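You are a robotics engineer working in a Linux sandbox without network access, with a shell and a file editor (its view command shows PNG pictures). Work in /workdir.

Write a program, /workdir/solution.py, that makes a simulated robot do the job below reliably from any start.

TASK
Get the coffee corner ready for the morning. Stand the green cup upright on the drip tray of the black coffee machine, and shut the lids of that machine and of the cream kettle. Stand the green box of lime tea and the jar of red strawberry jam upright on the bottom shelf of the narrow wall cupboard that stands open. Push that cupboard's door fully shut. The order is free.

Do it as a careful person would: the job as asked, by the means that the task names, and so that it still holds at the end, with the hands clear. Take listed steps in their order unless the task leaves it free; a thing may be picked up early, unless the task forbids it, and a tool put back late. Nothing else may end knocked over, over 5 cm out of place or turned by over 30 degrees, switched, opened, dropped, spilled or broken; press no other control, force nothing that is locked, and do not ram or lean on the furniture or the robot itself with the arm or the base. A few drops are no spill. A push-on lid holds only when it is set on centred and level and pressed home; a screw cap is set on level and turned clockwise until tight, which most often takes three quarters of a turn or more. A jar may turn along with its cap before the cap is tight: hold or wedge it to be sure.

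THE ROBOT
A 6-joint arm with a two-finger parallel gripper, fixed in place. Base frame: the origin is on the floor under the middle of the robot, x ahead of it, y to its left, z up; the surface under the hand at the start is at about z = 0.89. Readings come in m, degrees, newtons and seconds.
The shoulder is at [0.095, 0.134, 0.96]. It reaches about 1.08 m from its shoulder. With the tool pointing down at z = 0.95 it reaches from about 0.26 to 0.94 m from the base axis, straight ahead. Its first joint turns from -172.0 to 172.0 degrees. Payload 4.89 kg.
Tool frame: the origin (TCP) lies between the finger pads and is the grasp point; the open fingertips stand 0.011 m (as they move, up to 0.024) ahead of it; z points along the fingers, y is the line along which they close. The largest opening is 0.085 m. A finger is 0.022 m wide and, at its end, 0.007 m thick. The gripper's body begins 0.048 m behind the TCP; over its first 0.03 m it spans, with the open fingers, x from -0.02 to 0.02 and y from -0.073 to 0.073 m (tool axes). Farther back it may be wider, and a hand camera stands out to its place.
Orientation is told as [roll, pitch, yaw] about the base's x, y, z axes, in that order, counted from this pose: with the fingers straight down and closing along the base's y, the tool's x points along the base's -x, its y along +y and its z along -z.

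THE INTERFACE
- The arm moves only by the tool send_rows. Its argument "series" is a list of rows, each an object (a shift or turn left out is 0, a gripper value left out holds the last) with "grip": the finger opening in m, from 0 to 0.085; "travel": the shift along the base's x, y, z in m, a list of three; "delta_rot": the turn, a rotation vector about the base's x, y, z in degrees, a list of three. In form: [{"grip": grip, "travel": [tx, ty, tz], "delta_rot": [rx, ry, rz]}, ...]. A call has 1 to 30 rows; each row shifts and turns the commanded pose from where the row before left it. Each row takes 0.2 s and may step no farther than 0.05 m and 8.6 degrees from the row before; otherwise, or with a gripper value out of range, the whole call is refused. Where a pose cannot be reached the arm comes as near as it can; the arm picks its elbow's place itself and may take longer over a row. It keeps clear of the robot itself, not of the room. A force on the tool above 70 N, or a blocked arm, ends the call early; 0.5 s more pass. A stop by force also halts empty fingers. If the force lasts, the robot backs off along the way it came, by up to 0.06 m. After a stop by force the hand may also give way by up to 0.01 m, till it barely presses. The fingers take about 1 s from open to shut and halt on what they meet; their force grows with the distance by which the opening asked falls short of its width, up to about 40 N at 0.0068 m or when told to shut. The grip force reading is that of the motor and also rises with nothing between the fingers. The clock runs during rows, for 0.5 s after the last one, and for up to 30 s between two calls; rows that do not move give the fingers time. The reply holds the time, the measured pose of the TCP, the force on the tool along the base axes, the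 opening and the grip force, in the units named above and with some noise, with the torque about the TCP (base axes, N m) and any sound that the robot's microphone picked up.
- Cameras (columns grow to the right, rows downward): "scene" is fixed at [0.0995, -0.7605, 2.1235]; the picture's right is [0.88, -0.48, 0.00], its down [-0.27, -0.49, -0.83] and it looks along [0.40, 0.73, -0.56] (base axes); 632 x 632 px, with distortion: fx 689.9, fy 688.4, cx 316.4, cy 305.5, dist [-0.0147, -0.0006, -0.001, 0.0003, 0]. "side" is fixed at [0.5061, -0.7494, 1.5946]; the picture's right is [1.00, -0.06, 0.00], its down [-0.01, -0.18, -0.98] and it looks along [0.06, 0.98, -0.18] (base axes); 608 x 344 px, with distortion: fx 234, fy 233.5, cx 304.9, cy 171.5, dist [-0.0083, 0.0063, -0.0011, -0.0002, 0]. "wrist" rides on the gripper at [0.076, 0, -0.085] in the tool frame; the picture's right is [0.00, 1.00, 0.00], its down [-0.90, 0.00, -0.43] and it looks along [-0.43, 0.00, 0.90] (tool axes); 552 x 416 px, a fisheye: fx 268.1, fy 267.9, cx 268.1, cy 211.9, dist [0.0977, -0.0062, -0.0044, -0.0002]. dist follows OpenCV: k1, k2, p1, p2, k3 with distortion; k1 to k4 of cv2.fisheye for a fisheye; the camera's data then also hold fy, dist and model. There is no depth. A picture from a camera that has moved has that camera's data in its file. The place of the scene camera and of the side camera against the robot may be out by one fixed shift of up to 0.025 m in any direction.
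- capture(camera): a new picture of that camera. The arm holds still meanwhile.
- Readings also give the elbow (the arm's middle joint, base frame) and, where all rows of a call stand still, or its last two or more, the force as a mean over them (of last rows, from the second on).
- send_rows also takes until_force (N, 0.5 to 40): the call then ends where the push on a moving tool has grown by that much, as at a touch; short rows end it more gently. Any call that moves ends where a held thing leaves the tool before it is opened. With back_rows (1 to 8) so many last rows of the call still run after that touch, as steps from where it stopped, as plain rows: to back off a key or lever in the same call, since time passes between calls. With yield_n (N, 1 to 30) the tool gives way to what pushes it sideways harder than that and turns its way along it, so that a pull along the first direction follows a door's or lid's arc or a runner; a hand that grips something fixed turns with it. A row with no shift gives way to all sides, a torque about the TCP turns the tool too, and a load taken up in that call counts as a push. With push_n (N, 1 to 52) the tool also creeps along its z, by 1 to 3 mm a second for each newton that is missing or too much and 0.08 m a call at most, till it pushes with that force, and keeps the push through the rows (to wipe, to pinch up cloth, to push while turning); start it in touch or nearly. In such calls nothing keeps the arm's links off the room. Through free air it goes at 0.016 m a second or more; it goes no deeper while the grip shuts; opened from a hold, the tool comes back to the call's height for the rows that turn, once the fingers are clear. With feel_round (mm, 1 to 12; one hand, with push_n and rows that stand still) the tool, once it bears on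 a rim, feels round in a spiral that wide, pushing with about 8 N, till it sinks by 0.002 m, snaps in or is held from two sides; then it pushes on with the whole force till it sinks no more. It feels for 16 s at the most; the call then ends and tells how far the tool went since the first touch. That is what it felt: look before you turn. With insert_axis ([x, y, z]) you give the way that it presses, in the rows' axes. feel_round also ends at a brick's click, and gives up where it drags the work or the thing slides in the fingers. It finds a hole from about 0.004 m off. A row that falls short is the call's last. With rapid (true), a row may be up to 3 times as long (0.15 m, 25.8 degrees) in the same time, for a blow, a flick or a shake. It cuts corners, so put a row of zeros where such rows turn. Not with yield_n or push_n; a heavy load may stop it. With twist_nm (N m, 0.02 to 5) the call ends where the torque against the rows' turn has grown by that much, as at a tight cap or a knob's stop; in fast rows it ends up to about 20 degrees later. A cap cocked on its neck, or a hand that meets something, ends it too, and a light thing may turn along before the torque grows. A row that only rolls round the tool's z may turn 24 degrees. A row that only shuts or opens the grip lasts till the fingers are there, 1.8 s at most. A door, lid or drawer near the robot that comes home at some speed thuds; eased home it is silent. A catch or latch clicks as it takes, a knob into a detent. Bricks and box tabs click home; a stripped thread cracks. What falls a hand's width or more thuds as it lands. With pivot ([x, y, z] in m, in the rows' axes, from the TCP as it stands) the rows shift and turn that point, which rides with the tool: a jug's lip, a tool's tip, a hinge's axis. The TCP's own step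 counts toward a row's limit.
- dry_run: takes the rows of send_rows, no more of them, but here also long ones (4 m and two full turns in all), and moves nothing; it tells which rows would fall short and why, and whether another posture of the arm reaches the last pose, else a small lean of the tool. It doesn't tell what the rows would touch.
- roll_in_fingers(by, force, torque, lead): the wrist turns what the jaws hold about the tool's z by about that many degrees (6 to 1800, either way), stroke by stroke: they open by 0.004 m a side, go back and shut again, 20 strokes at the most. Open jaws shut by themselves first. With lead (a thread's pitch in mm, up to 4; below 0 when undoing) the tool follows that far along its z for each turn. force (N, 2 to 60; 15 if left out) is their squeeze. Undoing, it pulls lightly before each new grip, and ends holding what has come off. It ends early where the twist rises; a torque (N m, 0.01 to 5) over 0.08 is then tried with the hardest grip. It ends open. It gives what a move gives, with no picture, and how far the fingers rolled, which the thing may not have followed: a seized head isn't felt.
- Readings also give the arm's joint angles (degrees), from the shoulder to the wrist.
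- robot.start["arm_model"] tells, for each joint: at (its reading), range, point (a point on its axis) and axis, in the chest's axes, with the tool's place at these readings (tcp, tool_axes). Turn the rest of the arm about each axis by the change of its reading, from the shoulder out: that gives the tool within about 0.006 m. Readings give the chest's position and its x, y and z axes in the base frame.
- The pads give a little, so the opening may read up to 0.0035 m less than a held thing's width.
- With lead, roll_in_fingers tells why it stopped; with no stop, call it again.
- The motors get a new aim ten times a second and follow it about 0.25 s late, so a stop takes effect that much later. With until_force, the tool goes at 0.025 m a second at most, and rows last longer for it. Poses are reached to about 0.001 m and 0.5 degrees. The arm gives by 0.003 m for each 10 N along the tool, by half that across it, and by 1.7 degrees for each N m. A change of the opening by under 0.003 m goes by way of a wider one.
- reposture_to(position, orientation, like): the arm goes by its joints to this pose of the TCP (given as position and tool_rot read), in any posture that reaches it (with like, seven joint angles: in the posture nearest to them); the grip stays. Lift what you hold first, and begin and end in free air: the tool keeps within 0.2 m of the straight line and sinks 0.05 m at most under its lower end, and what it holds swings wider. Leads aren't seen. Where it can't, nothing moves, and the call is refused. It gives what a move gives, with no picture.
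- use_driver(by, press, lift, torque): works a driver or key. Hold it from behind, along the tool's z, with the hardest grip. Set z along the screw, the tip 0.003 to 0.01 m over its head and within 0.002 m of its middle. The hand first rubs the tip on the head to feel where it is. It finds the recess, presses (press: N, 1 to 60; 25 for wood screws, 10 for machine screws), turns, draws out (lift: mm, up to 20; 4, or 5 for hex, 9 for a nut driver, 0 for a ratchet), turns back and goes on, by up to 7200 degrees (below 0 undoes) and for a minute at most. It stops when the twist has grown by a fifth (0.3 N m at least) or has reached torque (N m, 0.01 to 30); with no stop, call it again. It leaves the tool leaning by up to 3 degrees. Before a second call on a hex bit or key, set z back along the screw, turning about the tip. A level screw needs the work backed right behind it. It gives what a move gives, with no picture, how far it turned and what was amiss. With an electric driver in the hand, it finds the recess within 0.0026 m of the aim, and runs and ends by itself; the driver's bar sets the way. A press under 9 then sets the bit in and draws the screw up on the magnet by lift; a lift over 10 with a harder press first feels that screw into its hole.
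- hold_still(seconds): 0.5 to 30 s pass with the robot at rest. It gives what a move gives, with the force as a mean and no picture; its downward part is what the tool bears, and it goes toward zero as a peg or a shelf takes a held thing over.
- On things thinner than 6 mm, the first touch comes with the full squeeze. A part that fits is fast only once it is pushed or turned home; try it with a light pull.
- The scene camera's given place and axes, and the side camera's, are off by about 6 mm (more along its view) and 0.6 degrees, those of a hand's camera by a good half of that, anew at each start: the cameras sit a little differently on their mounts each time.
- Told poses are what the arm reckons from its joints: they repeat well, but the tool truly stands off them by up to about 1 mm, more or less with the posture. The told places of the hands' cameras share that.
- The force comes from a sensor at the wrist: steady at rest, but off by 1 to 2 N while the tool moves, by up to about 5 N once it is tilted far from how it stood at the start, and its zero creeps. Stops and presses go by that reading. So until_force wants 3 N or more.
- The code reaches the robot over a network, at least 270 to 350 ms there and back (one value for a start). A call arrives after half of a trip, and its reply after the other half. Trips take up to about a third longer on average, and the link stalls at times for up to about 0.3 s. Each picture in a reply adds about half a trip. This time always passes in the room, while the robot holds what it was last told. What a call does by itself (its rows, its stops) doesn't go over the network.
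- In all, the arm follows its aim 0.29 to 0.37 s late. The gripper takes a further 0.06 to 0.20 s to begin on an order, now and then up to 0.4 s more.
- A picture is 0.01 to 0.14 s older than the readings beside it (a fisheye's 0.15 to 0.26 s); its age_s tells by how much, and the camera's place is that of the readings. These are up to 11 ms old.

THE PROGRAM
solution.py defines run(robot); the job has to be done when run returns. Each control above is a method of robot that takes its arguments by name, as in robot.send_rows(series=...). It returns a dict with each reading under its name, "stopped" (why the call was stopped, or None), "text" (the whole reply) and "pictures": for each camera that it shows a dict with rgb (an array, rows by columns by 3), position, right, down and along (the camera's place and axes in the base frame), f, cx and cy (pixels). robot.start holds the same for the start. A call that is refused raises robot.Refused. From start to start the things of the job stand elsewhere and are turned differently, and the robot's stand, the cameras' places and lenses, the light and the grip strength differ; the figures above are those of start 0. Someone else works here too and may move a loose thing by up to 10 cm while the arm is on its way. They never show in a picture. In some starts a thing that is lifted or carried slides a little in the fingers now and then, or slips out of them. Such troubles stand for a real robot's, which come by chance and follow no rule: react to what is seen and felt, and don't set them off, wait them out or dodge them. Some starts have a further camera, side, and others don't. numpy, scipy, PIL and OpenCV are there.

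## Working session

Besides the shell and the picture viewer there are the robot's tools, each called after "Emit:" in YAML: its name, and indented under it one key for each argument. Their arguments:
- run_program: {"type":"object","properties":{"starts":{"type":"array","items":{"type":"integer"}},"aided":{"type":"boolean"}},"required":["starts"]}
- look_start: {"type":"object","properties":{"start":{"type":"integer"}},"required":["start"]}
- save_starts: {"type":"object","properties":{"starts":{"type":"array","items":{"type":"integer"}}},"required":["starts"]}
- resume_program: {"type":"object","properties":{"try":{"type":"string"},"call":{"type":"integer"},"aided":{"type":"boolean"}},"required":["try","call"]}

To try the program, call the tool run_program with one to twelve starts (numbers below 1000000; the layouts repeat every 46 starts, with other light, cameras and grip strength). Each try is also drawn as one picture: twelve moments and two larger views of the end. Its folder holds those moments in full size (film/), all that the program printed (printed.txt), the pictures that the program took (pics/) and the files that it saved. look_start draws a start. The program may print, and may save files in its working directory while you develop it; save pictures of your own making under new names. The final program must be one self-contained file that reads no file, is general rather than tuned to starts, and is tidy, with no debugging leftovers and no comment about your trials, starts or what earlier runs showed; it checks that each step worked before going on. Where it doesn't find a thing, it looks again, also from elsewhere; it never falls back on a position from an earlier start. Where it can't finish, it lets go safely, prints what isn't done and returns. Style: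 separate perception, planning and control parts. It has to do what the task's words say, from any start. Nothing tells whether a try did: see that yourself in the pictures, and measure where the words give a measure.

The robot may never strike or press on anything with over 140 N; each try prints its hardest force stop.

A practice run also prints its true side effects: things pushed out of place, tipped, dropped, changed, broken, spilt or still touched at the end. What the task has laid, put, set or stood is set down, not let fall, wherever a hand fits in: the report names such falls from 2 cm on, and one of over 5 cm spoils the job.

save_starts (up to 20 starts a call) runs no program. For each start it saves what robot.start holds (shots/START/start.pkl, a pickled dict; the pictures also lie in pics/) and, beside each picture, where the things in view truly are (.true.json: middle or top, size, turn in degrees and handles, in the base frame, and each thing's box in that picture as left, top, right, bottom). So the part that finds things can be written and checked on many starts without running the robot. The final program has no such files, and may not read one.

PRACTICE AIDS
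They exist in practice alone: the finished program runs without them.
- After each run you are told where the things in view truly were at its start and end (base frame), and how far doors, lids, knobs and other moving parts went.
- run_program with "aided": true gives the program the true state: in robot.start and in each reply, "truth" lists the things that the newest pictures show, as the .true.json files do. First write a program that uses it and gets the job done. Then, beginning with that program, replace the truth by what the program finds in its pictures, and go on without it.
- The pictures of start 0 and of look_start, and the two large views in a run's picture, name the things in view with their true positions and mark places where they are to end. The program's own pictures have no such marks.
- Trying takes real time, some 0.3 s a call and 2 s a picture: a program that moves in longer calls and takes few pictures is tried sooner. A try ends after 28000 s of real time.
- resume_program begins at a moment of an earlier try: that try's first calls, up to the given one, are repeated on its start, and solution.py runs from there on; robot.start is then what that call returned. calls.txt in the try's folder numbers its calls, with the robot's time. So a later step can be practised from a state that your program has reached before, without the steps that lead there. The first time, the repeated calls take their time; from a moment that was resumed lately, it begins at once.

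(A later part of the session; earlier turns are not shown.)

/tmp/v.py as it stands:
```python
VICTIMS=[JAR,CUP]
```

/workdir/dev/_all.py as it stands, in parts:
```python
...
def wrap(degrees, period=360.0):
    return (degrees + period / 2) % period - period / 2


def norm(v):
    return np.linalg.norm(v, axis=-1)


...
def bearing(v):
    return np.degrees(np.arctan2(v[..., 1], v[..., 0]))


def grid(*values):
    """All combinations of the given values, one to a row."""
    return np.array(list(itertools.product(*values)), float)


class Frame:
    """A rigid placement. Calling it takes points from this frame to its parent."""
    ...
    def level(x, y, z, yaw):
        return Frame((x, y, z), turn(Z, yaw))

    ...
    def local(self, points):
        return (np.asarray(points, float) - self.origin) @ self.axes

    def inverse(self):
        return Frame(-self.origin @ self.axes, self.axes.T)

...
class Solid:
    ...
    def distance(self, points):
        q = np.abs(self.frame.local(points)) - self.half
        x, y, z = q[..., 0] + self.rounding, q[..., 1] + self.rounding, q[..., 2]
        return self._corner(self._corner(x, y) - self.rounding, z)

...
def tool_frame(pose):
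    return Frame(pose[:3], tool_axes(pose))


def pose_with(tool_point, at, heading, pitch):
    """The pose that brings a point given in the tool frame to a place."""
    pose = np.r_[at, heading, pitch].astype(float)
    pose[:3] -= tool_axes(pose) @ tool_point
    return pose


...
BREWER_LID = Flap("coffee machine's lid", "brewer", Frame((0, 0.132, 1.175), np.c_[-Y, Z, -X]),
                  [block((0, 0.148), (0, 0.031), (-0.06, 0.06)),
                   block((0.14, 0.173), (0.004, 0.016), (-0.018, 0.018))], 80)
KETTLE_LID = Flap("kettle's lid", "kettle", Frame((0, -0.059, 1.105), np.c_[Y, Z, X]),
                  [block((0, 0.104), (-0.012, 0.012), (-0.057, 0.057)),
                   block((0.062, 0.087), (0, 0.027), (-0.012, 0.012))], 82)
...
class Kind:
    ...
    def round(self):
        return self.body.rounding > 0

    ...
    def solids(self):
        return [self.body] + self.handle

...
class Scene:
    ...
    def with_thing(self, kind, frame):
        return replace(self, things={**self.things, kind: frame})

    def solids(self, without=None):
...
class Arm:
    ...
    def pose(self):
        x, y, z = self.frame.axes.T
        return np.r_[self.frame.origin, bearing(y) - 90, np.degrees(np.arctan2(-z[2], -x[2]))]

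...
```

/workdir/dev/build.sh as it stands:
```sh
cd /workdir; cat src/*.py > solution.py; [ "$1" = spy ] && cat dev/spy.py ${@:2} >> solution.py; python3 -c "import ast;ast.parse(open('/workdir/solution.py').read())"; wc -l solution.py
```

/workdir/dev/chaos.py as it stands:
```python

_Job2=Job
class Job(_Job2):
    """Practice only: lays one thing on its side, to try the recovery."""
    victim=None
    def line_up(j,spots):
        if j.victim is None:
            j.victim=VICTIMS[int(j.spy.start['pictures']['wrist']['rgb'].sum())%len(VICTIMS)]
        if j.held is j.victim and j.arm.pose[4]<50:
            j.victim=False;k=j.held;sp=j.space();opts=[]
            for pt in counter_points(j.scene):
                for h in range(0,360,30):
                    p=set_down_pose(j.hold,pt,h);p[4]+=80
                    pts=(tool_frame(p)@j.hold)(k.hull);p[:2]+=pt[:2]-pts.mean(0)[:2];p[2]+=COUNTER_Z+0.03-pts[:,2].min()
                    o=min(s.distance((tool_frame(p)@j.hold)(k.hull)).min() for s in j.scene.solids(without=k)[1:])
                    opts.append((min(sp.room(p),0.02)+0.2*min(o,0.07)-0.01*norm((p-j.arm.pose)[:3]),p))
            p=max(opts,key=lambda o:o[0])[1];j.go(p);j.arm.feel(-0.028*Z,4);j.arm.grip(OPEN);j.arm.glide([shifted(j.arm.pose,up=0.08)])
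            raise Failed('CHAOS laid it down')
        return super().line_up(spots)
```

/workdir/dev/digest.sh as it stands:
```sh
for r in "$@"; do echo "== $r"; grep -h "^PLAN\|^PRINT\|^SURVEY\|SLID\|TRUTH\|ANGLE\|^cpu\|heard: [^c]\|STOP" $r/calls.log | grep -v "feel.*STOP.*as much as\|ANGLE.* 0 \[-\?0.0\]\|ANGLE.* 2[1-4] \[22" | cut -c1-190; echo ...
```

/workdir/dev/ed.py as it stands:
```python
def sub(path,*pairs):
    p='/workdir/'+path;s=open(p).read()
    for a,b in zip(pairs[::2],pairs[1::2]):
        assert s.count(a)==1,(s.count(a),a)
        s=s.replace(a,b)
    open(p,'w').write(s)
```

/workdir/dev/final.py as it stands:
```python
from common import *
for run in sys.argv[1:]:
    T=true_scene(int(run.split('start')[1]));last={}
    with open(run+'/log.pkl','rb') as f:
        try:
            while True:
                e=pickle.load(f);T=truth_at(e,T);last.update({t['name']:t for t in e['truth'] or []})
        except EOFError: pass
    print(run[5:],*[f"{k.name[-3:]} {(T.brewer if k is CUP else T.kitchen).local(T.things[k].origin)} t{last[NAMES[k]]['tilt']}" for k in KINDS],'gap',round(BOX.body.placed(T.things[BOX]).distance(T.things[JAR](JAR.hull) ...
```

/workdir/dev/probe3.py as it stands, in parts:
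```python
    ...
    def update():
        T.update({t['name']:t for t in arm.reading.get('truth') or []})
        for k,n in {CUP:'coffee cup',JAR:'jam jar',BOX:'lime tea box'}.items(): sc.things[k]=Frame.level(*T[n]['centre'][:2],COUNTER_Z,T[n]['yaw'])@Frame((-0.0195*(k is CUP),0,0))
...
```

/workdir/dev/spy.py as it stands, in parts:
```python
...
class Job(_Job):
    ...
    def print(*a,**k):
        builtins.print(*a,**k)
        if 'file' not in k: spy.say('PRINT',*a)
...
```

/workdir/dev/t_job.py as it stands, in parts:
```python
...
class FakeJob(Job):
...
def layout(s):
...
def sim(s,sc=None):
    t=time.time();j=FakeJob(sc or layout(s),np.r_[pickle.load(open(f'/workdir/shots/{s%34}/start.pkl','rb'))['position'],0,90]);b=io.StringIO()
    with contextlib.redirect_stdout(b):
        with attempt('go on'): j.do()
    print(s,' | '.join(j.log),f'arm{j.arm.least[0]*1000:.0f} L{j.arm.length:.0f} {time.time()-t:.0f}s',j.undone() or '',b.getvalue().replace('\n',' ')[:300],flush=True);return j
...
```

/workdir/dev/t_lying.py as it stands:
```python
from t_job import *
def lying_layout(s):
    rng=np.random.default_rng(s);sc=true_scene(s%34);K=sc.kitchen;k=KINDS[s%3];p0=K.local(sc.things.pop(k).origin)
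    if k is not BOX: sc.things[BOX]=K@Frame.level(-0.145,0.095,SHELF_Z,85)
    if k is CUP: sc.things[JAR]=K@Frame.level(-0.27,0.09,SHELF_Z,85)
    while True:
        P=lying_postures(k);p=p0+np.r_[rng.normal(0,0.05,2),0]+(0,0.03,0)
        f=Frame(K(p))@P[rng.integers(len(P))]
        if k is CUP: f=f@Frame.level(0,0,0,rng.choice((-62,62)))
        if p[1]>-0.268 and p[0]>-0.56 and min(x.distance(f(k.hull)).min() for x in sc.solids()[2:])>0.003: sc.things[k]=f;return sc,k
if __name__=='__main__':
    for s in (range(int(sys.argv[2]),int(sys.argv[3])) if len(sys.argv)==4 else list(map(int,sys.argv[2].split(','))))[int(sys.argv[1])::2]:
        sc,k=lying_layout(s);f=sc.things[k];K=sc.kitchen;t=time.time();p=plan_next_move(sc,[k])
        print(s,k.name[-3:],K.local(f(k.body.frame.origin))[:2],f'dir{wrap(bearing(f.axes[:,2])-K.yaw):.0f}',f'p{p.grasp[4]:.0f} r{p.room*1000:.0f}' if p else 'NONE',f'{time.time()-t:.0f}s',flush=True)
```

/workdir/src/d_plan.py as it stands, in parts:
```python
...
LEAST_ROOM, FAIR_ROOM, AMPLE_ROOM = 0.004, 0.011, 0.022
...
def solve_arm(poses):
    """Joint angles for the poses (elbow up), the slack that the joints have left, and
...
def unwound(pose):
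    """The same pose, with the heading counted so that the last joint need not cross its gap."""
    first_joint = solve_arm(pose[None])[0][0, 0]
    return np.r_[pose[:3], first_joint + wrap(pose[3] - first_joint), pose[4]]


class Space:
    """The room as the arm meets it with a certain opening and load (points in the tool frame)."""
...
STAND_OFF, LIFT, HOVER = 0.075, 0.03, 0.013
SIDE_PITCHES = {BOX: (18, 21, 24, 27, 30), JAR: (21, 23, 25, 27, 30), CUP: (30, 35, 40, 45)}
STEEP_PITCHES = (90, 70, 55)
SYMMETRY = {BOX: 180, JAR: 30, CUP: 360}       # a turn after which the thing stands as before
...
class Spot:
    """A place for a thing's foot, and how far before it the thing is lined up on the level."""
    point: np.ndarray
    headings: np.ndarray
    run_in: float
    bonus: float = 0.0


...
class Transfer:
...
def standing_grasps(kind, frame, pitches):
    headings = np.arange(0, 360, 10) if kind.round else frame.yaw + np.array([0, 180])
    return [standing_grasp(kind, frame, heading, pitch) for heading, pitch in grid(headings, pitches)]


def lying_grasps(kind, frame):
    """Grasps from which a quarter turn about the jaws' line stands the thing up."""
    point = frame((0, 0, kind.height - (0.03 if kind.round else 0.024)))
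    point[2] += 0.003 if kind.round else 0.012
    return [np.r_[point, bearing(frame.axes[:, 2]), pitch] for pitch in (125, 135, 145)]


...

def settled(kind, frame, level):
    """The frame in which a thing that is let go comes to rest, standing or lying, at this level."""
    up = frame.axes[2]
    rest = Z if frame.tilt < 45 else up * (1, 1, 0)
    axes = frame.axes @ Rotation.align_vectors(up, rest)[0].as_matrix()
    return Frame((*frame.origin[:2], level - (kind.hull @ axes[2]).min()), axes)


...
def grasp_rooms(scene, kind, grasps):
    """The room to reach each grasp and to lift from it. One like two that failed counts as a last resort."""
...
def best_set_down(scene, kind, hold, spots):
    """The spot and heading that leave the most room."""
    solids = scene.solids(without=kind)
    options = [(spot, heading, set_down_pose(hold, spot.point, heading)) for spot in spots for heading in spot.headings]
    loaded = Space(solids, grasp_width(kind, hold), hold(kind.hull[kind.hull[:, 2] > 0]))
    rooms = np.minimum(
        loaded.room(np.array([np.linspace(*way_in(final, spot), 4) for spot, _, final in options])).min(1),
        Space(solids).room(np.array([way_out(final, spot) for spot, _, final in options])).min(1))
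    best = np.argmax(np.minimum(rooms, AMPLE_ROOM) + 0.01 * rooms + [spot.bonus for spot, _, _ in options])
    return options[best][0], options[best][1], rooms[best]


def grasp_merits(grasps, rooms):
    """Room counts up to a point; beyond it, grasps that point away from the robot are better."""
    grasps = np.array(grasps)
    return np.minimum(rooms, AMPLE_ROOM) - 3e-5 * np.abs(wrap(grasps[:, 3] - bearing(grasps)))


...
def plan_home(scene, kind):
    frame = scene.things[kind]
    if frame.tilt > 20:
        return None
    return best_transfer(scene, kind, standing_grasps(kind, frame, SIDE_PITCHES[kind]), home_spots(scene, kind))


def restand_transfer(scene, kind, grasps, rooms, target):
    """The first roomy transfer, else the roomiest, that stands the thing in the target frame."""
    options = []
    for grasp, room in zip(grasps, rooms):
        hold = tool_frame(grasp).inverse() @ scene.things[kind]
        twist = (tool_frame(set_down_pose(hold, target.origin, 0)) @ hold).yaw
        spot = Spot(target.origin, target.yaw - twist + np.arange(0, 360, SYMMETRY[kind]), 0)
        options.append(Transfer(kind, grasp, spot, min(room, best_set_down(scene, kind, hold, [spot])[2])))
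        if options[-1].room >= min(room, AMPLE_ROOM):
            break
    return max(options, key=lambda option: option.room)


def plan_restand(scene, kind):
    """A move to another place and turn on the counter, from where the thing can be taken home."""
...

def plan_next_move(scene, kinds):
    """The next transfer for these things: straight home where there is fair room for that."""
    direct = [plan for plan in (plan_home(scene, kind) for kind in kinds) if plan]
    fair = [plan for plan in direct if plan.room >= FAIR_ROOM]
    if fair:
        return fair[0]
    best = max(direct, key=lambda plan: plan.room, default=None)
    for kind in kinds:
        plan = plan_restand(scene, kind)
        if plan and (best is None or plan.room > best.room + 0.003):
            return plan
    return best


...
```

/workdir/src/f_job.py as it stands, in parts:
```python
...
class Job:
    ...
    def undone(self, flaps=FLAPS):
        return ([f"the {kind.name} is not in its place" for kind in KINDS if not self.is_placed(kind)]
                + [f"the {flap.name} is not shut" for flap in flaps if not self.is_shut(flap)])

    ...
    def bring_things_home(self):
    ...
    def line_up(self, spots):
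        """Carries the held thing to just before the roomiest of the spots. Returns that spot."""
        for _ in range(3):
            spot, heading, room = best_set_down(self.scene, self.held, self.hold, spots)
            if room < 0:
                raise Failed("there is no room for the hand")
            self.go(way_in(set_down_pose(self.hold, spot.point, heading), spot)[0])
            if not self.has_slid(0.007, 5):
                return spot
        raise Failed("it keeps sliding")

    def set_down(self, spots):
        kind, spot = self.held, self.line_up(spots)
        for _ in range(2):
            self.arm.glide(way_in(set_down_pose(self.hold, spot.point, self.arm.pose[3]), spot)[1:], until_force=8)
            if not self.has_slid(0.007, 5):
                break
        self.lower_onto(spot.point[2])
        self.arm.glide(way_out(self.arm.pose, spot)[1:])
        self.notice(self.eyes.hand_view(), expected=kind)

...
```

```bash
cd /workdir; cp -r src /tmp/src_before_relay; cd dev; python3 - <<'E'
from ed import sub
s=open('/workdir/src/d_plan.py').read()
old=s[s.index('def restand_transfer('):s.index('def plan_next_move(')]
new='''def shift_transfer(scene, kind, grasps, rooms, spot):
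    """The first roomy transfer to the spot, else the roomiest. Its headings are here those of the thing."""
    options = []
    for grasp, room in zip(grasps, rooms):
        hold = tool_frame(grasp).inverse() @ scene.things[kind]
        twist = (tool_frame(set_down_pose(hold, spot, 0)) @ hold @ spot.foot).yaw
        aimed = replace(spot, headings=spot.headings - twist)
        options.append(Transfer(kind, grasp, aimed, min(room, best_set_down(scene, kind, hold, [aimed])[2])))
        if options[-1].room >= min(room, AMPLE_ROOM):
            break
    return max(options, key=lambda option: option.room)


def plan_shift(scene, kind, grasps, foot, onward_room):
    """A move to another place and turn on the counter, where `onward_room` finds room for the next move."""
    frame, hull = scene.things[kind] @ foot, foot.local(kind.hull)
    period = SYMMETRY[kind] if foot.tilt < 20 else 360
    rooms = grasp_rooms(scene, kind, grasps)
    order = [i for i in np.argsort(-grasp_merits(grasps, rooms)) if rooms[i] >= LEAST_ROOM][:8]
    others = scene.solids(without=kind)[1:]
    targets = [Frame.level(*point, scene.kitchen.yaw + yaw)
               for point in counter_points(scene) for yaw in range(0, period, 30)]
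    targets = [t for t in targets if order and min(solid.distance(t(hull)).min() for solid in others) > 0.025]
    targets.sort(key=lambda t: norm(t.origin - frame.origin) + 0.0005 * abs(wrap(t.yaw - frame.yaw, period)))
    best, best_room = None, LEAST_ROOM
    for target in targets[:20] + targets[20::7]:
        spot = Spot(target.origin, target.yaw + np.arange(0, 360, period), 0, foot=foot)
        move = shift_transfer(scene, kind, np.array(grasps)[order], rooms[order], spot)
        if move.room >= best_room:
            move.room = min(move.room, onward_room(scene.with_thing(kind, target @ foot.inverse()), kind))
        if move.room >= best_room:
            best, best_room = move, move.room + 0.001
            if best.room >= min(FAIR_ROOM + 0.002, rooms[order[0]]):
                break
    return best


def room_to_go_home(scene, kind):
    plan = plan_home(scene, kind)
    return plan.room if plan else 0


def room_to_raise(scene, kind):
    return grasp_rooms(scene, kind, raising_grasps(kind, scene.things[kind])).max()


def plan_detour(scene, kind):
    """A move on the counter that gets a thing ready to be taken home: it is turned, or stood up,
    or first laid so that it can be stood up."""
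    frame = scene.things[kind]
    if frame.tilt < 20:
        return plan_shift(scene, kind, standing_grasps(kind, frame, STEEP_PITCHES), Frame(), room_to_go_home)
    x, y, _ = frame(kind.body.frame.origin)
    flank = frame.inverse() @ Frame.level(x, y, frame(kind.hull)[:, 2].min(), bearing(frame.axes[:, 2]))
    return (plan_shift(scene, kind, raising_grasps(kind, frame), Frame(), room_to_go_home)
            or plan_shift(scene, kind, lying_grasps(kind, frame, kind.height / 2), flank, room_to_raise))


'''
sub('src/d_plan.py',old,new,
'plan = plan_restand(scene, kind)','plan = plan_detour(scene, kind)',
'''    """A place for a thing's foot, and how far before it the thing is lined up on the level."""
    point: np.ndarray
    headings: np.ndarray
    run_in: float
    bonus: float = 0.0
''','''    """A place for a thing, the hand's headings to try, and how far before it the thing is lined up."""
    point: np.ndarray
    headings: np.ndarray
    run_in: float
    bonus: float = 0.0
    foot: Frame = Frame()       # the side that the thing is to rest on, in its own frame
''',
s[s.index('def lying_grasps('):s.index('def settled(')],
'''def lying_grasps(kind, frame, height, turns=(0, 180), pitches=(90, 75)):
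    """Jaws on the flanks of a lying thing, this far from its foot."""
    point = frame(height * Z) + (0.007 if kind.round else 0.016) * Z
    return [np.r_[point, heading, pitch] for heading, pitch in grid(bearing(frame.axes[:, 2]) + turns, pitches)]


def raising_grasps(kind, frame):
    """Grasps from which a quarter turn about the jaws' line stands a lying thing up."""
    return lying_grasps(kind, frame, kind.height - 0.028, [0], (115, 125, 135, 145))


def set_down_pose(hold, spot, heading):
    """The pose that rests the held thing squarely on the spot."""
    foot = hold @ spot.foot
    up = foot.axes[:, 2]
    return pose_with(foot.origin, spot.point, heading, np.degrees(np.arctan2(-up[2], -up[0])))


''',
'set_down_pose(hold, spot.point, heading)) for spot','set_down_pose(hold, spot, heading)) for spot')
sub('src/f_job.py','set_down_pose(self.hold, spot.point, heading)','set_down_pose(self.hold, spot, heading)','set_down_pose(self.hold, spot.point, self.arm.pose[3])','set_down_pose(self.hold, spot, self.arm.pose[3])')
s=open('t_lying.py').read()
s=s[:s.index("        sc,k=lying_layout(s)")]+'''        sc,k=lying_layout(s);f=sc.things[k];K=sc.kitchen;sc.angles.update({BREWER_LID:0,KETTLE_LID:0});t=time.time()
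        j=FakeJob(sc,np.r_[K((-0.27,-0.318,1.174)),K.yaw+90,58]);j.scene=sc;j.lost=set();b=io.StringIO()
        with contextlib.redirect_stdout(b): j.bring_things_home()
        print(s,k.name[-3:],K.local(f(k.body.frame.origin))[:2],f'dir{wrap(bearing(f.axes[:,2])-K.yaw):.0f}',' | '.join(l[3:] for l in j.log if l[:3]==k.name[-3:]),f'arm{j.arm.least[0]*1000:.0f} {time.time()-t:.0f}s','NONE' if j.undone(()) else '',b.getvalue().replace('\\n',' ')[:100],flush=True)
'''
open('t_lying.py','w').write(s)
E
cd ..; python3 dev/common.py; timeout 570 bash dev/par.sh dev/t_lying.py 0 60 | cut -c1-200
```

```text
0 box [-0.221 -0.209] dir150 * h150 p115 r23 |  h150 p21 r23 arm23 6s  
2 cup [-0.325 -0.228] dir-180 * h-180 p135 r10 | * h45 p90 r19 |  h165 p35 r19 arm92 7s  
4 jar [-0.095 -0.198] dir15 * h15 p125 r23 |  h35 p30 r23 arm27 3s  
6 box [-0.157 -0.064] dir-165 * h-165 p125 r19 |  h90 p21 r23 arm49 6s  
8 cup [-0.392 -0.17 ] dir105 * h105 p125 r10 |  h25 p35 r18 arm47 4s  
10 jar [-0.354 -0.217] dir-30 * h-30 p125 r22 |  h95 p27 r22 arm53 4s  
12 box [-0.025 -0.081] dir60 * h60 p90 r11 | * h30 p115 r26 |  h30 p24 r26 arm25 13s  
14 cup [-0.43  -0.093] dir30 * h30 p75 r9 | * h90 p75 r9 | * h90 p75 r9 | * h90 p75 r9 | * h90 p75 r9 | * h90 p75 r9 | * h90 p75 r9 | * h90 p75 r9 | * h90 p75 r9 arm144 15s NONE 
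16 jar [-0.344 -0.103] dir-30 * h-30 p125 r23 |  h45 p30 r24 arm37 6s  Could not set down the cup: no free way for the arm. Could not set down the cup: no free way for the
18 box [-0.046 -0.171] dir165 * h165 p135 r25 |  h60 p21 r25 arm66 4s  
20 cup [-0.419 -0.132] dir15 * h15 p135 r10 |  h125 p35 r18 arm50 4s  
22 jar [-0.085 -0.172] dir75 * h75 p125 r23 |  h35 p30 r23 arm39 3s  
24 box [-0.138 -0.058] dir135 * h135 p75 r13 | * h-180 p135 r23 |  h90 p21 r23 arm45 5s  
26 cup [-0.463  0.021] dir-150 * h-150 p145 r10 |  h-175 p30 r13 arm54 3s  
28 jar [-0.328 -0.209] dir-30 * h-30 p125 r25 |  h115 p30 r25 arm38 2s  
30 box [-0.087 -0.154] dir75 * h75 p115 r25 |  h60 p21 r25 arm58 3s  
32 cup [-0.453 -0.028] dir150 * h150 p125 r10 |  h50 p35 r18 arm52 4s  
34 jar [-0.358 -0.154] dir75 * h-105 p75 r13 | * h30 p125 r18 |  h35 p30 r24 arm29 4s  
36 box [-0.118 -0.089] dir-165 * h-165 p115 r23 |  h0 p27 r23 arm31 4s  
38 cup [-0.325 -0.189] dir75 * h75 p75 r9 | * h60 p75 r9 | * h60 p75 r9 | * h60 p75 r9 | * h60 p75 r9 | * h60 p75 r9 | * h60 p75 r9 | * h60 p75 r9 | * h60 p75 r9 arm162 11s NONE 
40 jar [-0.42  -0.129] dir-165 * h-165 p125 r24 |  h35 p30 r24 arm48 5s  
42 box [-0.039 -0.082] dir60 * h60 p90 r13 | * h30 p115 r14 |  h30 p24 r24 arm26 5s  
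44 cup [-0.437 -0.113] dir-90 * h-90 p135 r10 |  h85 p35 r18 arm47 3s  
46 jar [-0.12  -0.133] dir135 * h-45 p75 r13 | * h150 p115 r14 |  h45 p30 r24 arm17 9s  
48 box [-0.087 -0.081] dir60 * h60 p90 r13 | * h30 p115 r23 |  h120 p21 r23 arm38 6s  
50 cup [-0.481 -0.059] dir-30 * h-30 p145 r10 |  h65 p30 r15 arm35 3s  
52 jar [-0.386 -0.16 ] dir-150 * h-150 p125 r24 |  h105 p30 r24 arm25 6s  
54 box [-0.155 -0.212] dir45 * h45 p135 r24 |  h120 p21 r25 arm44 5s  
56 cup [-0.519 -0.171] dir150 * h150 p125 r10 |  h15 p40 r13 arm89 3s  
58 jar [-0.212 -0.207] dir15 * h15 p125 r26 |  h105 p30 r26 arm41 3s  
1 jar [-0.163 -0.091] dir45 * h45 p75 r13 | * h0 p145 r22 |  h55 p30 r24 arm36 4s  
3 box [-0.114 -0.263] dir105 * h105 p115 r20 |  h0 p30 r20 arm19 7s  
5 cup [-0.538 -0.004] dir90 * h90 p75 r9 | * h90 p75 r9 | * h90 p75 r9 | * h90 p75 r9 | * h90 p75 r9 | * h90 p75 r9 | * h90 p75 r9 | * h90 p75 r9 | * h90 p75 r9 arm101 17s NONE 
7 jar [-0.433 -0.074] dir-120 * h-120 p125 r19 |  h55 p30 r24 arm40 5s  
9 box [-0.064 -0.195] dir75 * h75 p115 r24 |  h60 p21 r24 arm24 4s  
11 cup [-0.494 -0.123] dir-105 * h75 p75 r9 | * h-90 p125 r10 |  h45 p35 r19 arm11 4s  
13 jar [-0.295 -0.136] dir-30 * h-30 p125 r24 |  h35 p30 r24 arm38 4s  
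15 box [-0.134 -0.099] dir-165 * h-165 p115 r27 |  h30 p24 r27 arm27 6s  
17 cup [-0.51  -0.033] dir-165 * h-165 p135 r10 |  h-175 p30 r13 arm47 3s  
19 jar [-0.229 -0.142] dir-60 * h-60 p125 r22 |  h35 p30 r22 arm27 5s  
21 box [-0.058 -0.054] dir75 * h75 p90 r13 | * h30 p115 r27 |  h30 p24 r27 arm27 5s  
23 cup [-0.51  -0.057] dir90 * h90 p75 r9 | * h90 p75 r9 | * h90 p75 r9 | * h90 p75 r9 | * h90 p75 r9 | * h90 p75 r9 | * h90 p75 r9 | * h90 p75 r9 | * h90 p75 r9 arm92 17s NONE 
25 jar [-0.276 -0.105] dir120 * h120 p90 r13 | * h150 p125 r23 |  h45 p30 r23 arm40 7s  
27 box [-0.071 -0.049] dir-180 * h-180 p75 r13 | * h-180 p135 r22 |  h90 p21 r23 arm25 6s  
29 cup [-0.43  -0.116] dir120 * h120 p145 r10 |  h165 p35 r19 arm10 3s  
31 jar [-0.223 -0.158] dir-120 * h-120 p125 r24 |  h25 p30 r24 arm36 3s  
33 box [-0.276 -0.148] dir150 * h150 p90 r13 | * h180 p115 r15 |  h60 p30 r18 arm39 8s  
35 cup [-0.533  0.004] dir15 * h15 p75 r9 | * h0 p145 r10 |  h125 p35 r18 arm56 4s  
37 jar [-0.107 -0.109] dir90 * h90 p90 r13 | * h90 p115 r14 |  h40 p30 r24 arm19 6s  
39 box [-0.043 -0.123] dir90 * h90 p115 r16 |  h0 p24 r24 arm30 7s  
41 cup [-0.449 -0.193] dir-75 * h-75 p125 r6 |  h-165 p35 r19 arm33 3s  
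43 jar [-0.393 -0.149] dir-120 * h60 p75 r13 | * h-150 p125 r23 |  h35 p30 r23 arm42 4s  
45 box [-0.023 -0.245] dir135 * h135 p115 r21 |  h30 p27 r21 arm50 5s  
47 cup [-0.511  0.012] dir-15 * h-15 p145 r6 |  h-45 p35 r16 arm41 4s  
49 jar [-0.094 -0.196] dir-180 * h-180 p125 r23 |  h35 p30 r23 arm45 5s  
51 box [-0.083 -0.084] dir165 * h-15 p90 r13 | * h-180 p115 r23 |  h30 p24 r27 arm27 6s  
53 cup [-0.434 -0.162] dir-30 * h-30 p145 r10 |  h-165 p35 r19 arm47 4s  
55 jar [-0.096 -0.205] dir120 * h120 p115 r19 |  h35 p30 r23 arm46 3s  
57 box [-0.06  -0.118] dir120 * h120 p90 r13 | * h150 p115 r19 |  h0 p30 r20 arm38 8s  
59 cup [-0.516 -0.17 ] dir-165 * h-165 p135 r10 |  h-45 p35 r19 arm44 4s  
```

```bash
cd /workdir/dev; python3 - <<'E'
from ed import sub
sub('src/d_plan.py','''    return (plan_shift(scene, kind, raising_grasps(kind, frame), Frame(), room_to_go_home)
''','''    return (plan_shift(scene, kind, raising_grasps(kind, frame), Frame(), room_to_go_home)
            or plan_shift(scene, kind, raising_grasps(kind, frame), Frame(), lambda *_: AMPLE_ROOM)
''')
E
cd ..; python3 dev/common.py; bash dev/par.sh dev/t_lying.py 14,5,38,23 | cut -c1-200; cat > dev/t_route.py <<'E'
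from t_lying import *
R=Space.route
def route(s,a,b):
    r=R(s,a,b)
    if r is None:
        e=np.array([unwound(a),unwound(b)]);print('FAIL',K.local(e[:,:3]),e[:,3]-K.yaw,e[:,4],s.room(e),solve_arm(e)[0].round(),file=sys.stderr)
    return r
Space.route=route
sc,k=lying_layout(16);K=sc.kitchen;sc.angles.update({BREWER_LID:0,KETTLE_LID:0})
j=FakeJob(sc,np.r_[K((-0.27,-0.318,1.174)),K.yaw+90,58]);j.scene=sc;j.lost=set();j.bring_things_home();print(j.log)
sc=layout(91);K=sc.kitchen;sim(91,sc)
E
python3 dev/t_route.py
```

```text
14 cup [-0.43  -0.093] dir30 * h30 p75 r9 | * h90 p75 r9 | * h90 p75 r9 | * h90 p75 r9 | * h90 p75 r9 | * h90 p75 r9 | * h90 p75 r9 | * h90 p75 r9 | * h90 p75 r9 arm144 24s NONE 
38 cup [-0.325 -0.189] dir75 * h75 p75 r9 | * h60 p75 r9 | * h60 p75 r9 | * h60 p75 r9 | * h60 p75 r9 | * h60 p75 r9 | * h60 p75 r9 | * h60 p75 r9 | * h60 p75 r9 arm162 18s NONE 
5 cup [-0.538 -0.004] dir90 * h90 p75 r9 | * h90 p75 r9 | * h90 p75 r9 | * h90 p75 r9 | * h90 p75 r9 | * h90 p75 r9 | * h90 p75 r9 | * h90 p75 r9 | * h90 p75 r9 arm101 25s NONE 
23 cup [-0.51  -0.057] dir90 * h90 p75 r9 | * h90 p75 r9 | * h90 p75 r9 | * h90 p75 r9 | * h90 p75 r9 | * h90 p75 r9 | * h90 p75 r9 | * h90 p75 r9 | * h90 p75 r9 arm92 23s NONE 
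Could not set down the cup: no free way for the arm.
Could not set down the cup: no free way for the arm.
['cup h-65 p30 r11', 'cup h115 p35 r16', 'jar* h-30 p125 r23', 'jar h45 p30 r24']
91 box h105 p21 r23 | jar h120 p25 r24 | cup h50 p30 r14 | cup h50 p30 r14 arm45 L13 19s  Could not pick up the cup: no free way for the arm. FAIL [[-0.507 -0.061  0.976]
 [-0.397 -0.041  0.987]] [-65.  34.] [30. 30.] [ 0.022 -0.006] [[ 41.  39.  67.  49. 114. 165.]
 [ 35.  18. 130. 198. 129.  28.]]
FAIL [[-0.507 -0.061  0.976]
 [-0.397 -0.041  0.987]] [-65.  34.] [30. 30.] [ 0.022 -0.006] [[ 41.  39.  67.  49. 114. 165.]
 [ 35.  18. 130. 198. 129.  28.]]
FAIL [[-0.27  -0.318  1.174]
 [-0.551 -0.223  0.984]] [90. 50.] [58. 30.] [0.042 0.014] [[ -3. -39. 115.  75.  58. -93.]
 [107.  -2. 155. 196. 137.  38.]]
```

```bash
cd /workdir/dev; python3 - <<'E'
from ed import sub
sub('src/d_plan.py','''            or plan_shift(scene, kind, raising_grasps(kind, frame), Frame(), lambda *_: AMPLE_ROOM)
''','',
'[0], (115, 125, 135, 145))','[0], range(95 + min(SIDE_PITCHES[kind]), 150, 10))',
'hold(kind.hull[kind.hull[:, 2] > 0]))','hold(np.c_[kind.hull[:, :2], np.maximum(kind.hull[:, 2], HOVER)]))')
E
cd ..; python3 dev/common.py; timeout 570 bash dev/par.sh dev/t_lying.py 14,5,38,23,16,$(seq -s, 60 119) | grep -E "NONE|Could|Error|arm[0-9] |arm-|^(14|5|38|23|16) " | cut -c1-200;  cat /tmp/a.txt /tmp/b.txt | wc -l
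```

```text
14 cup [-0.43  -0.093] dir30 * h30 p75 r9 | * h0 p145 r10 |  h130 p35 r18 arm59 5s  
38 cup [-0.325 -0.189] dir75 * h75 p75 r9 | * h30 p145 r10 |  h155 p35 r18 arm57 3s  
16 jar [-0.344 -0.103] dir-30 * h-30 p126 r23 |  h105 p30 r24 arm66 6s  
67 jar [-0.096 -0.031] dir-165  arm66 2s NONE 
113 cup [-0.416 -0.165] dir-45 * h-45 p145 r10 |  h165 p35 r19 arm8 4s  
117 box [-0.101 -0.027] dir-180  arm45 4s NONE 
5 cup [-0.538 -0.004] dir90 * h90 p75 r9 | * h120 p125 r10 |  h40 p35 r15 arm36 7s  
23 cup [-0.51  -0.057] dir90 * h90 p75 r9 | * h120 p125 r10 |  h50 p35 r16 arm42 13s  
106 jar [-0.018 -0.173] dir105  arm95 2s NONE 
65
```

```bash
cd /workdir; grep -n "" runs/029_start212/calls.txt | sed -n 147,153p; bash dev/build.sh spy
```

```text
147:147 428.3 s capture
148:148 432.1 s send_rows
149:149 434.5 s send_rows
150:150 439.8 s send_rows
151:151 444.9 s send_rows
152:152 445.3 s capture
153:153 454.3 s send_rows
1804 solution.py
```

Emit:
resume_program:
  try: "029_start212"
  call: 153
  aided: true

```text
start 212: the program ran to its end; ended at 870 s after 139 calls; force stops 0; side effects: none; picture: runs/030_start212/film.png
truly, at the start (base frame, m): coffee brewer lid middle [0.731, 0.361, 1.251], turned to 75.0 degrees (shut 0.0, open 80.0); kettle lid middle [0.826, 0.195, 1.161], turned to 75.0 degrees (shut 0.0, open 82.0); jam jar middle [0.463, 0.067, 0.937], turned 155.0 degrees; narrow wall cupboard bottom shelf top [0.812, 0.317, 1.497], turned -45.0 degrees; lime tea box middle [0.58, -0.011, 0.95], turned -142.0 degrees; coffee cup middle [0.365, 0.306, 0.929], turned 118.0 degrees; coffee brewer cup tray top [0.63, 0.28, 0.912], turned -51.0 degrees; narrow wall cupboard door middle [0.679, -0.083, 1.828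], turned to 90.0 degrees (shut 0.0, open 95.0); coffee brewer cup button middle [0.636, 0.251, 1.13], slid to -0.0 (shut 0.0, open 0.002); coffee brewer power button middle [0.603, 0.292, 1.13], slid to -0.0 (shut 0.0, open 0.002); coffee brewer middle [0.701, 0.338, 1.031], turned -51.0 degrees
truly, at the end (base frame, m): coffee brewer lid middle [0.675, 0.317, 1.192], turned to -0.0 degrees (shut 0.0, open 80.0); kettle lid middle [0.861, 0.22, 1.105], turned to -0.0 degrees (shut 0.0, open 82.0); jam jar middle [0.689, 0.317, 1.544], turned -169.0 degrees; narrow wall cupboard bottom shelf top [0.812, 0.317, 1.497], turned -45.0 degrees; lime tea box middle [0.789, 0.221, 1.557], turned -142.0 degrees; coffee cup middle [0.624, 0.297, 0.951], turned 108.0 degrees; coffee brewer cup tray top [0.63, 0.28, 0.912], turned -51.0 degrees; narrow wall cupboard door middle [0.692, 0.197, 1.828], turned to -0.0 degrees (shut 0.0, open 95.0); coffee brewer power button middle [0.603, 0.292, 1.13], slid to -0.0 (shut 0.0, open 0.002); coffee brewer cup button middle [0.636, 0.251, 1.13], slid to -0.0 (shut 0.0, open 0.002)
truly, parts that move: coffee brewer lid turns from 0 (shut) to 80 (open) degrees: 75 at the start, -0 to 75 on the way, -0 at the end; kettle lid turns from 0 (shut) to 82 (open) degrees: 75 at the start, -0 to 75 on the way, -0 at the end; narrow wall cupboard door turns from 0 (shut) to 95 (open) degrees: 90 at the start, 0 to 90 on the way, -0 at the end; coffee brewer cup button slides from 0 (shut) to 2 (open) mm: -0 at the start, -0 to -0 on the way, -0 at the end; coffee brewer power button slides from 0 (shut) to 2 (open) mm: -0 at the start, -0 to -0 on the way, -0 at the end; dishwasher start button slides from 0 (shut) to 2 (open) mm: -0 at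 the start, -0 to -0 on the way, -0 at the end; kettle switch turns from 0 (shut) to 14 (open) degrees: 0 at the start, 0 to 0 on the way, 0 at the end; bottle cupboard door turns from 0 (shut) to 95 (open) degrees: 0 at the start, 0 to 0 on the way, 0 at the end
The coffee corner is ready.
```

```bash
cd /workdir; bash dev/digest.sh runs/030_*; python3 dev/final.py runs/030_*; grep -l leant runs/030_*/calls.log
```

```text
== runs/030_start212
SURVEY [0.8258 0.0517 0.    ] -44.93 brewer [-0.3004  0.0234  0.    ] -6.1 kettle [-0.0952  0.1448  0.    ] -10.1 [0, 0, 90] mount 0.82 [[0.826, 0.051, 1.481]]
PLAN jam jar h115 p116 [-0.37 -0.14  0.89] room 8 cpu 57
PLAN jam jar h35 p30 [-0.285  0.09   1.497] room 24 cpu 69
PLAN cup h85 p30 [-0.3    0.023  0.912] room 9 cpu 79
PRINT The coffee corner is ready.
cpu 89
bigerr 23 lost 9
030_start212 box [-0.146  0.094  1.497] t0 jar [-0.285  0.091  1.497] t0 cup [ 0.002 -0.001  0.912] t0 gap 0.072 [-0.0, -0.0, -0.0]
```

```bash
cd /workdir; grep -E "NOTICE|PLAN" runs/030_start212/calls.log | cut -c1-190
```

```text
   NOTICE box? | jar? [-0.393 -0.116  0.925] y114 LYING e3 | cup [-0.291  0.044  0.912] y145 e2/1d 7.4s
   NOTICE box? | jar [-0.392 -0.114  0.925] y115 LYING e2 | cup [-0.292  0.043  0.912] y149 e1/5d 6.5s
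   NOTICE box? | jar [-0.392 -0.114  0.925] y115 LYING e2 | cup [-0.293  0.044  0.912] y149 e1/5d 0.6s
   NOTICE box? | jar [-0.392 -0.114  0.925] y115 LYING e2 | cup [-0.293  0.044  0.912] y149 e1/5d 0.8s
   NOTICE box? | jar [-0.393 -0.116  0.925] y114 LYING e3 | cup [-0.291  0.043  0.912] y145 e2/1d 3.8s
   NOTICE box? | jar [-0.392 -0.114  0.925] y115 LYING e2 | cup [-0.292  0.043  0.912] y149 e0/5d 4.1s
   NOTICE box? | jar [-0.393 -0.113  0.925] y115 LYING e1 | cup [-0.293  0.043  0.912] y149 e1/5d 4.4s
   NOTICE box? | jar [-0.39  -0.115  0.925] y115 LYING e3 | cup [-0.293  0.041  0.912] y-43 e39/173d BIGERR 3.5s
   NOTICE box? | jar [-0.39  -0.115  0.925] y115 LYING e3 | cup [-0.293  0.044  0.912] y-55 e37/161d BIGERR 0.8s
   NOTICE box [-0.128  0.098  1.497] y59 e18/-24d BIGERR | jar [-0.39  -0.115  0.925] y115 LYING e3 | cup [-0.293  0.044  0.912] y-55 e37/161d BIGERR 2.0s
PLAN jam jar h115 p116 [-0.37 -0.14  0.89] room 8 cpu 57
   NOTICE box [-0.128  0.098  1.497] y59 e18/-24d BIGERR | jar [-0.394 -0.113  0.925] y114 LYING e1 | cup [-0.293  0.044  0.912] y-55 e37/161d BIGERR 1.1s
   NOTICE box [-0.128  0.098  1.497] y59 e18/-24d BIGERR | jar [-0.394 -0.113  0.925] y114 LYING e1 | cup [-0.293  0.041  0.912] y-155 e20/61d BIGERR 2.0s
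   NOTICE box [-0.128  0.098  1.497] y59 e18/-24d BIGERR | jar [-0.393 -0.113  0.925] y115 LYING e1 | cup [-0.293  0.041  0.912] y-155 e20/61d BIGERR 0.9s
   NOTICE box [-0.128  0.098  1.497] y59 e18/-24d BIGERR | jar [-0.393 -0.114  0.925] y114 LYING e1 | cup [-0.293  0.041  0.912] y-155 e20/61d BIGERR 0.8s
   NOTICE box [-0.128  0.098  1.497] y59 e18/-24d BIGERR | jar [-0.373 -0.138  0.89 ] y120 e3 | cup [-0.294  0.042  0.912] y141 e2/-3d 2.0s
   NOTICE box [-0.128  0.098  1.497] y59 e18/-24d BIGERR | jar [-0.371 -0.14   0.89 ] y120 e1 | cup [-0.292  0.042  0.912] y145 e1/1d 1.3s
PLAN jam jar h35 p30 [-0.285  0.09   1.497] room 24 cpu 69
   NOTICE box [-0.128  0.098  1.497] y59 e18/-24d BIGERR | jar [-0.373 -0.14   0.89 ] y120 e3 | cup [-0.293  0.043  0.912] y145 e1/1d 1.8s
   NOTICE box [-0.128  0.098  1.497] y59 e18/-24d BIGERR | jar [-0.373 -0.14   0.89 ] y120 e3 | cup [-0.293  0.043  0.912] y145 e2/1d 1.8s
   NOTICE box [-0.128  0.098  1.497] y59 e18/-24d BIGERR | jar [-0.372 -0.139  0.89 ] y120 e1 | cup [-0.293  0.043  0.912] y145 e2/1d 1.2s
   NOTICE box [-0.128  0.098  1.497] y59 e18/-24d BIGERR | jar [-0.285  0.092  1.497] y-178 e1 | cup [-0.293  0.043  0.912] y145 e2/1d 0.8s
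   NOTICE box [-0.128  0.098  1.497] y59 e18/-24d BIGERR | jar [-0.285  0.092  1.497] y-178 e1 | cup [-0.291  0.043  0.912] y145 e2/1d 0.9s
PLAN cup h85 p30 [-0.3    0.023  0.912] room 9 cpu 79
   NOTICE box [-0.128  0.098  1.497] y59 e18/-24d BIGERR | jar [-0.285  0.092  1.497] y-178 e1 | cup [-0.293  0.042  0.912] y145 e1/1d 0.9s
   NOTICE box [-0.128  0.098  1.497] y59 e18/-24d BIGERR | jar [-0.285  0.092  1.497] y-178 e1 | cup [-0.294  0.042  0.912] y145 e1/1d 0.7s
   NOTICE box [-0.128  0.098  1.497] y59 e18/-24d BIGERR | jar [-0.285  0.092  1.497] y-178 e1 | cup [-0.294  0.042  0.912] y145 e2/1d 0.9s
   NOTICE box [-0.128  0.098  1.497] y59 e18/-24d BIGERR | jar [-0.285  0.092  1.497] y-178 e1 | cup [-0.294  0.043  0.912] y145 e2/1d 0.6s
   NOTICE box [-0.128  0.098  1.497] y59 e18/-24d BIGERR | jar [-0.285  0.092  1.497] y-178 e1 | cup [-0.299  0.024  0.912] y154 e2/1d 0.8s
   NOTICE box [-0.128  0.098  1.497] y59 e18/-24d BIGERR | jar [-0.285  0.092  1.497] y-178 e1 | cup [-0.299  0.024  0.912] y154 e2/1d 0.3s
   NOTICE box [-0.128  0.098  1.497] y59 e18/-24d BIGERR | jar [-0.285  0.092  1.497] y-178 e1 | cup [-0.299  0.024  0.912] y154 e2/1d 0.6s
   NOTICE box [-0.128  0.098  1.497] y59 e18/-24d BIGERR | jar [-0.285  0.092  1.497] y-178 e1 | cup [-0.299  0.024  0.912] y154 e2/1d 0.1s
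   NOTICE box [-0.128  0.098  1.497] y59 e18/-24d BIGERR | jar [-0.285  0.092  1.497] y-178 e1 | cup [-0.299  0.024  0.912] y154 e2/1d 0.1s
```

```bash
cd /workdir; python3 - <<'E'
s=open('dev/chaos.py').read()
s=s.replace("for h in range(0,360,30):","for h in j.scene.kitchen.yaw+np.array([60,90,120]):").replace("p[4]+=80","p[4]+=70").replace("-0.01*norm((p-j.arm.pose)[:3])","+0.1*j.scene.kitchen.local(pt)[1]").replace("min(o,0.07)","min(o,0.03)")
open('dev/chaos2.py','w').write(s)
E
echo "VICTIMS=[JAR,BOX,BOX]" > /tmp/v.py; bash dev/build.sh spy dev/chaos2.py /tmp/v.py
```

```text
1824 solution.py
```

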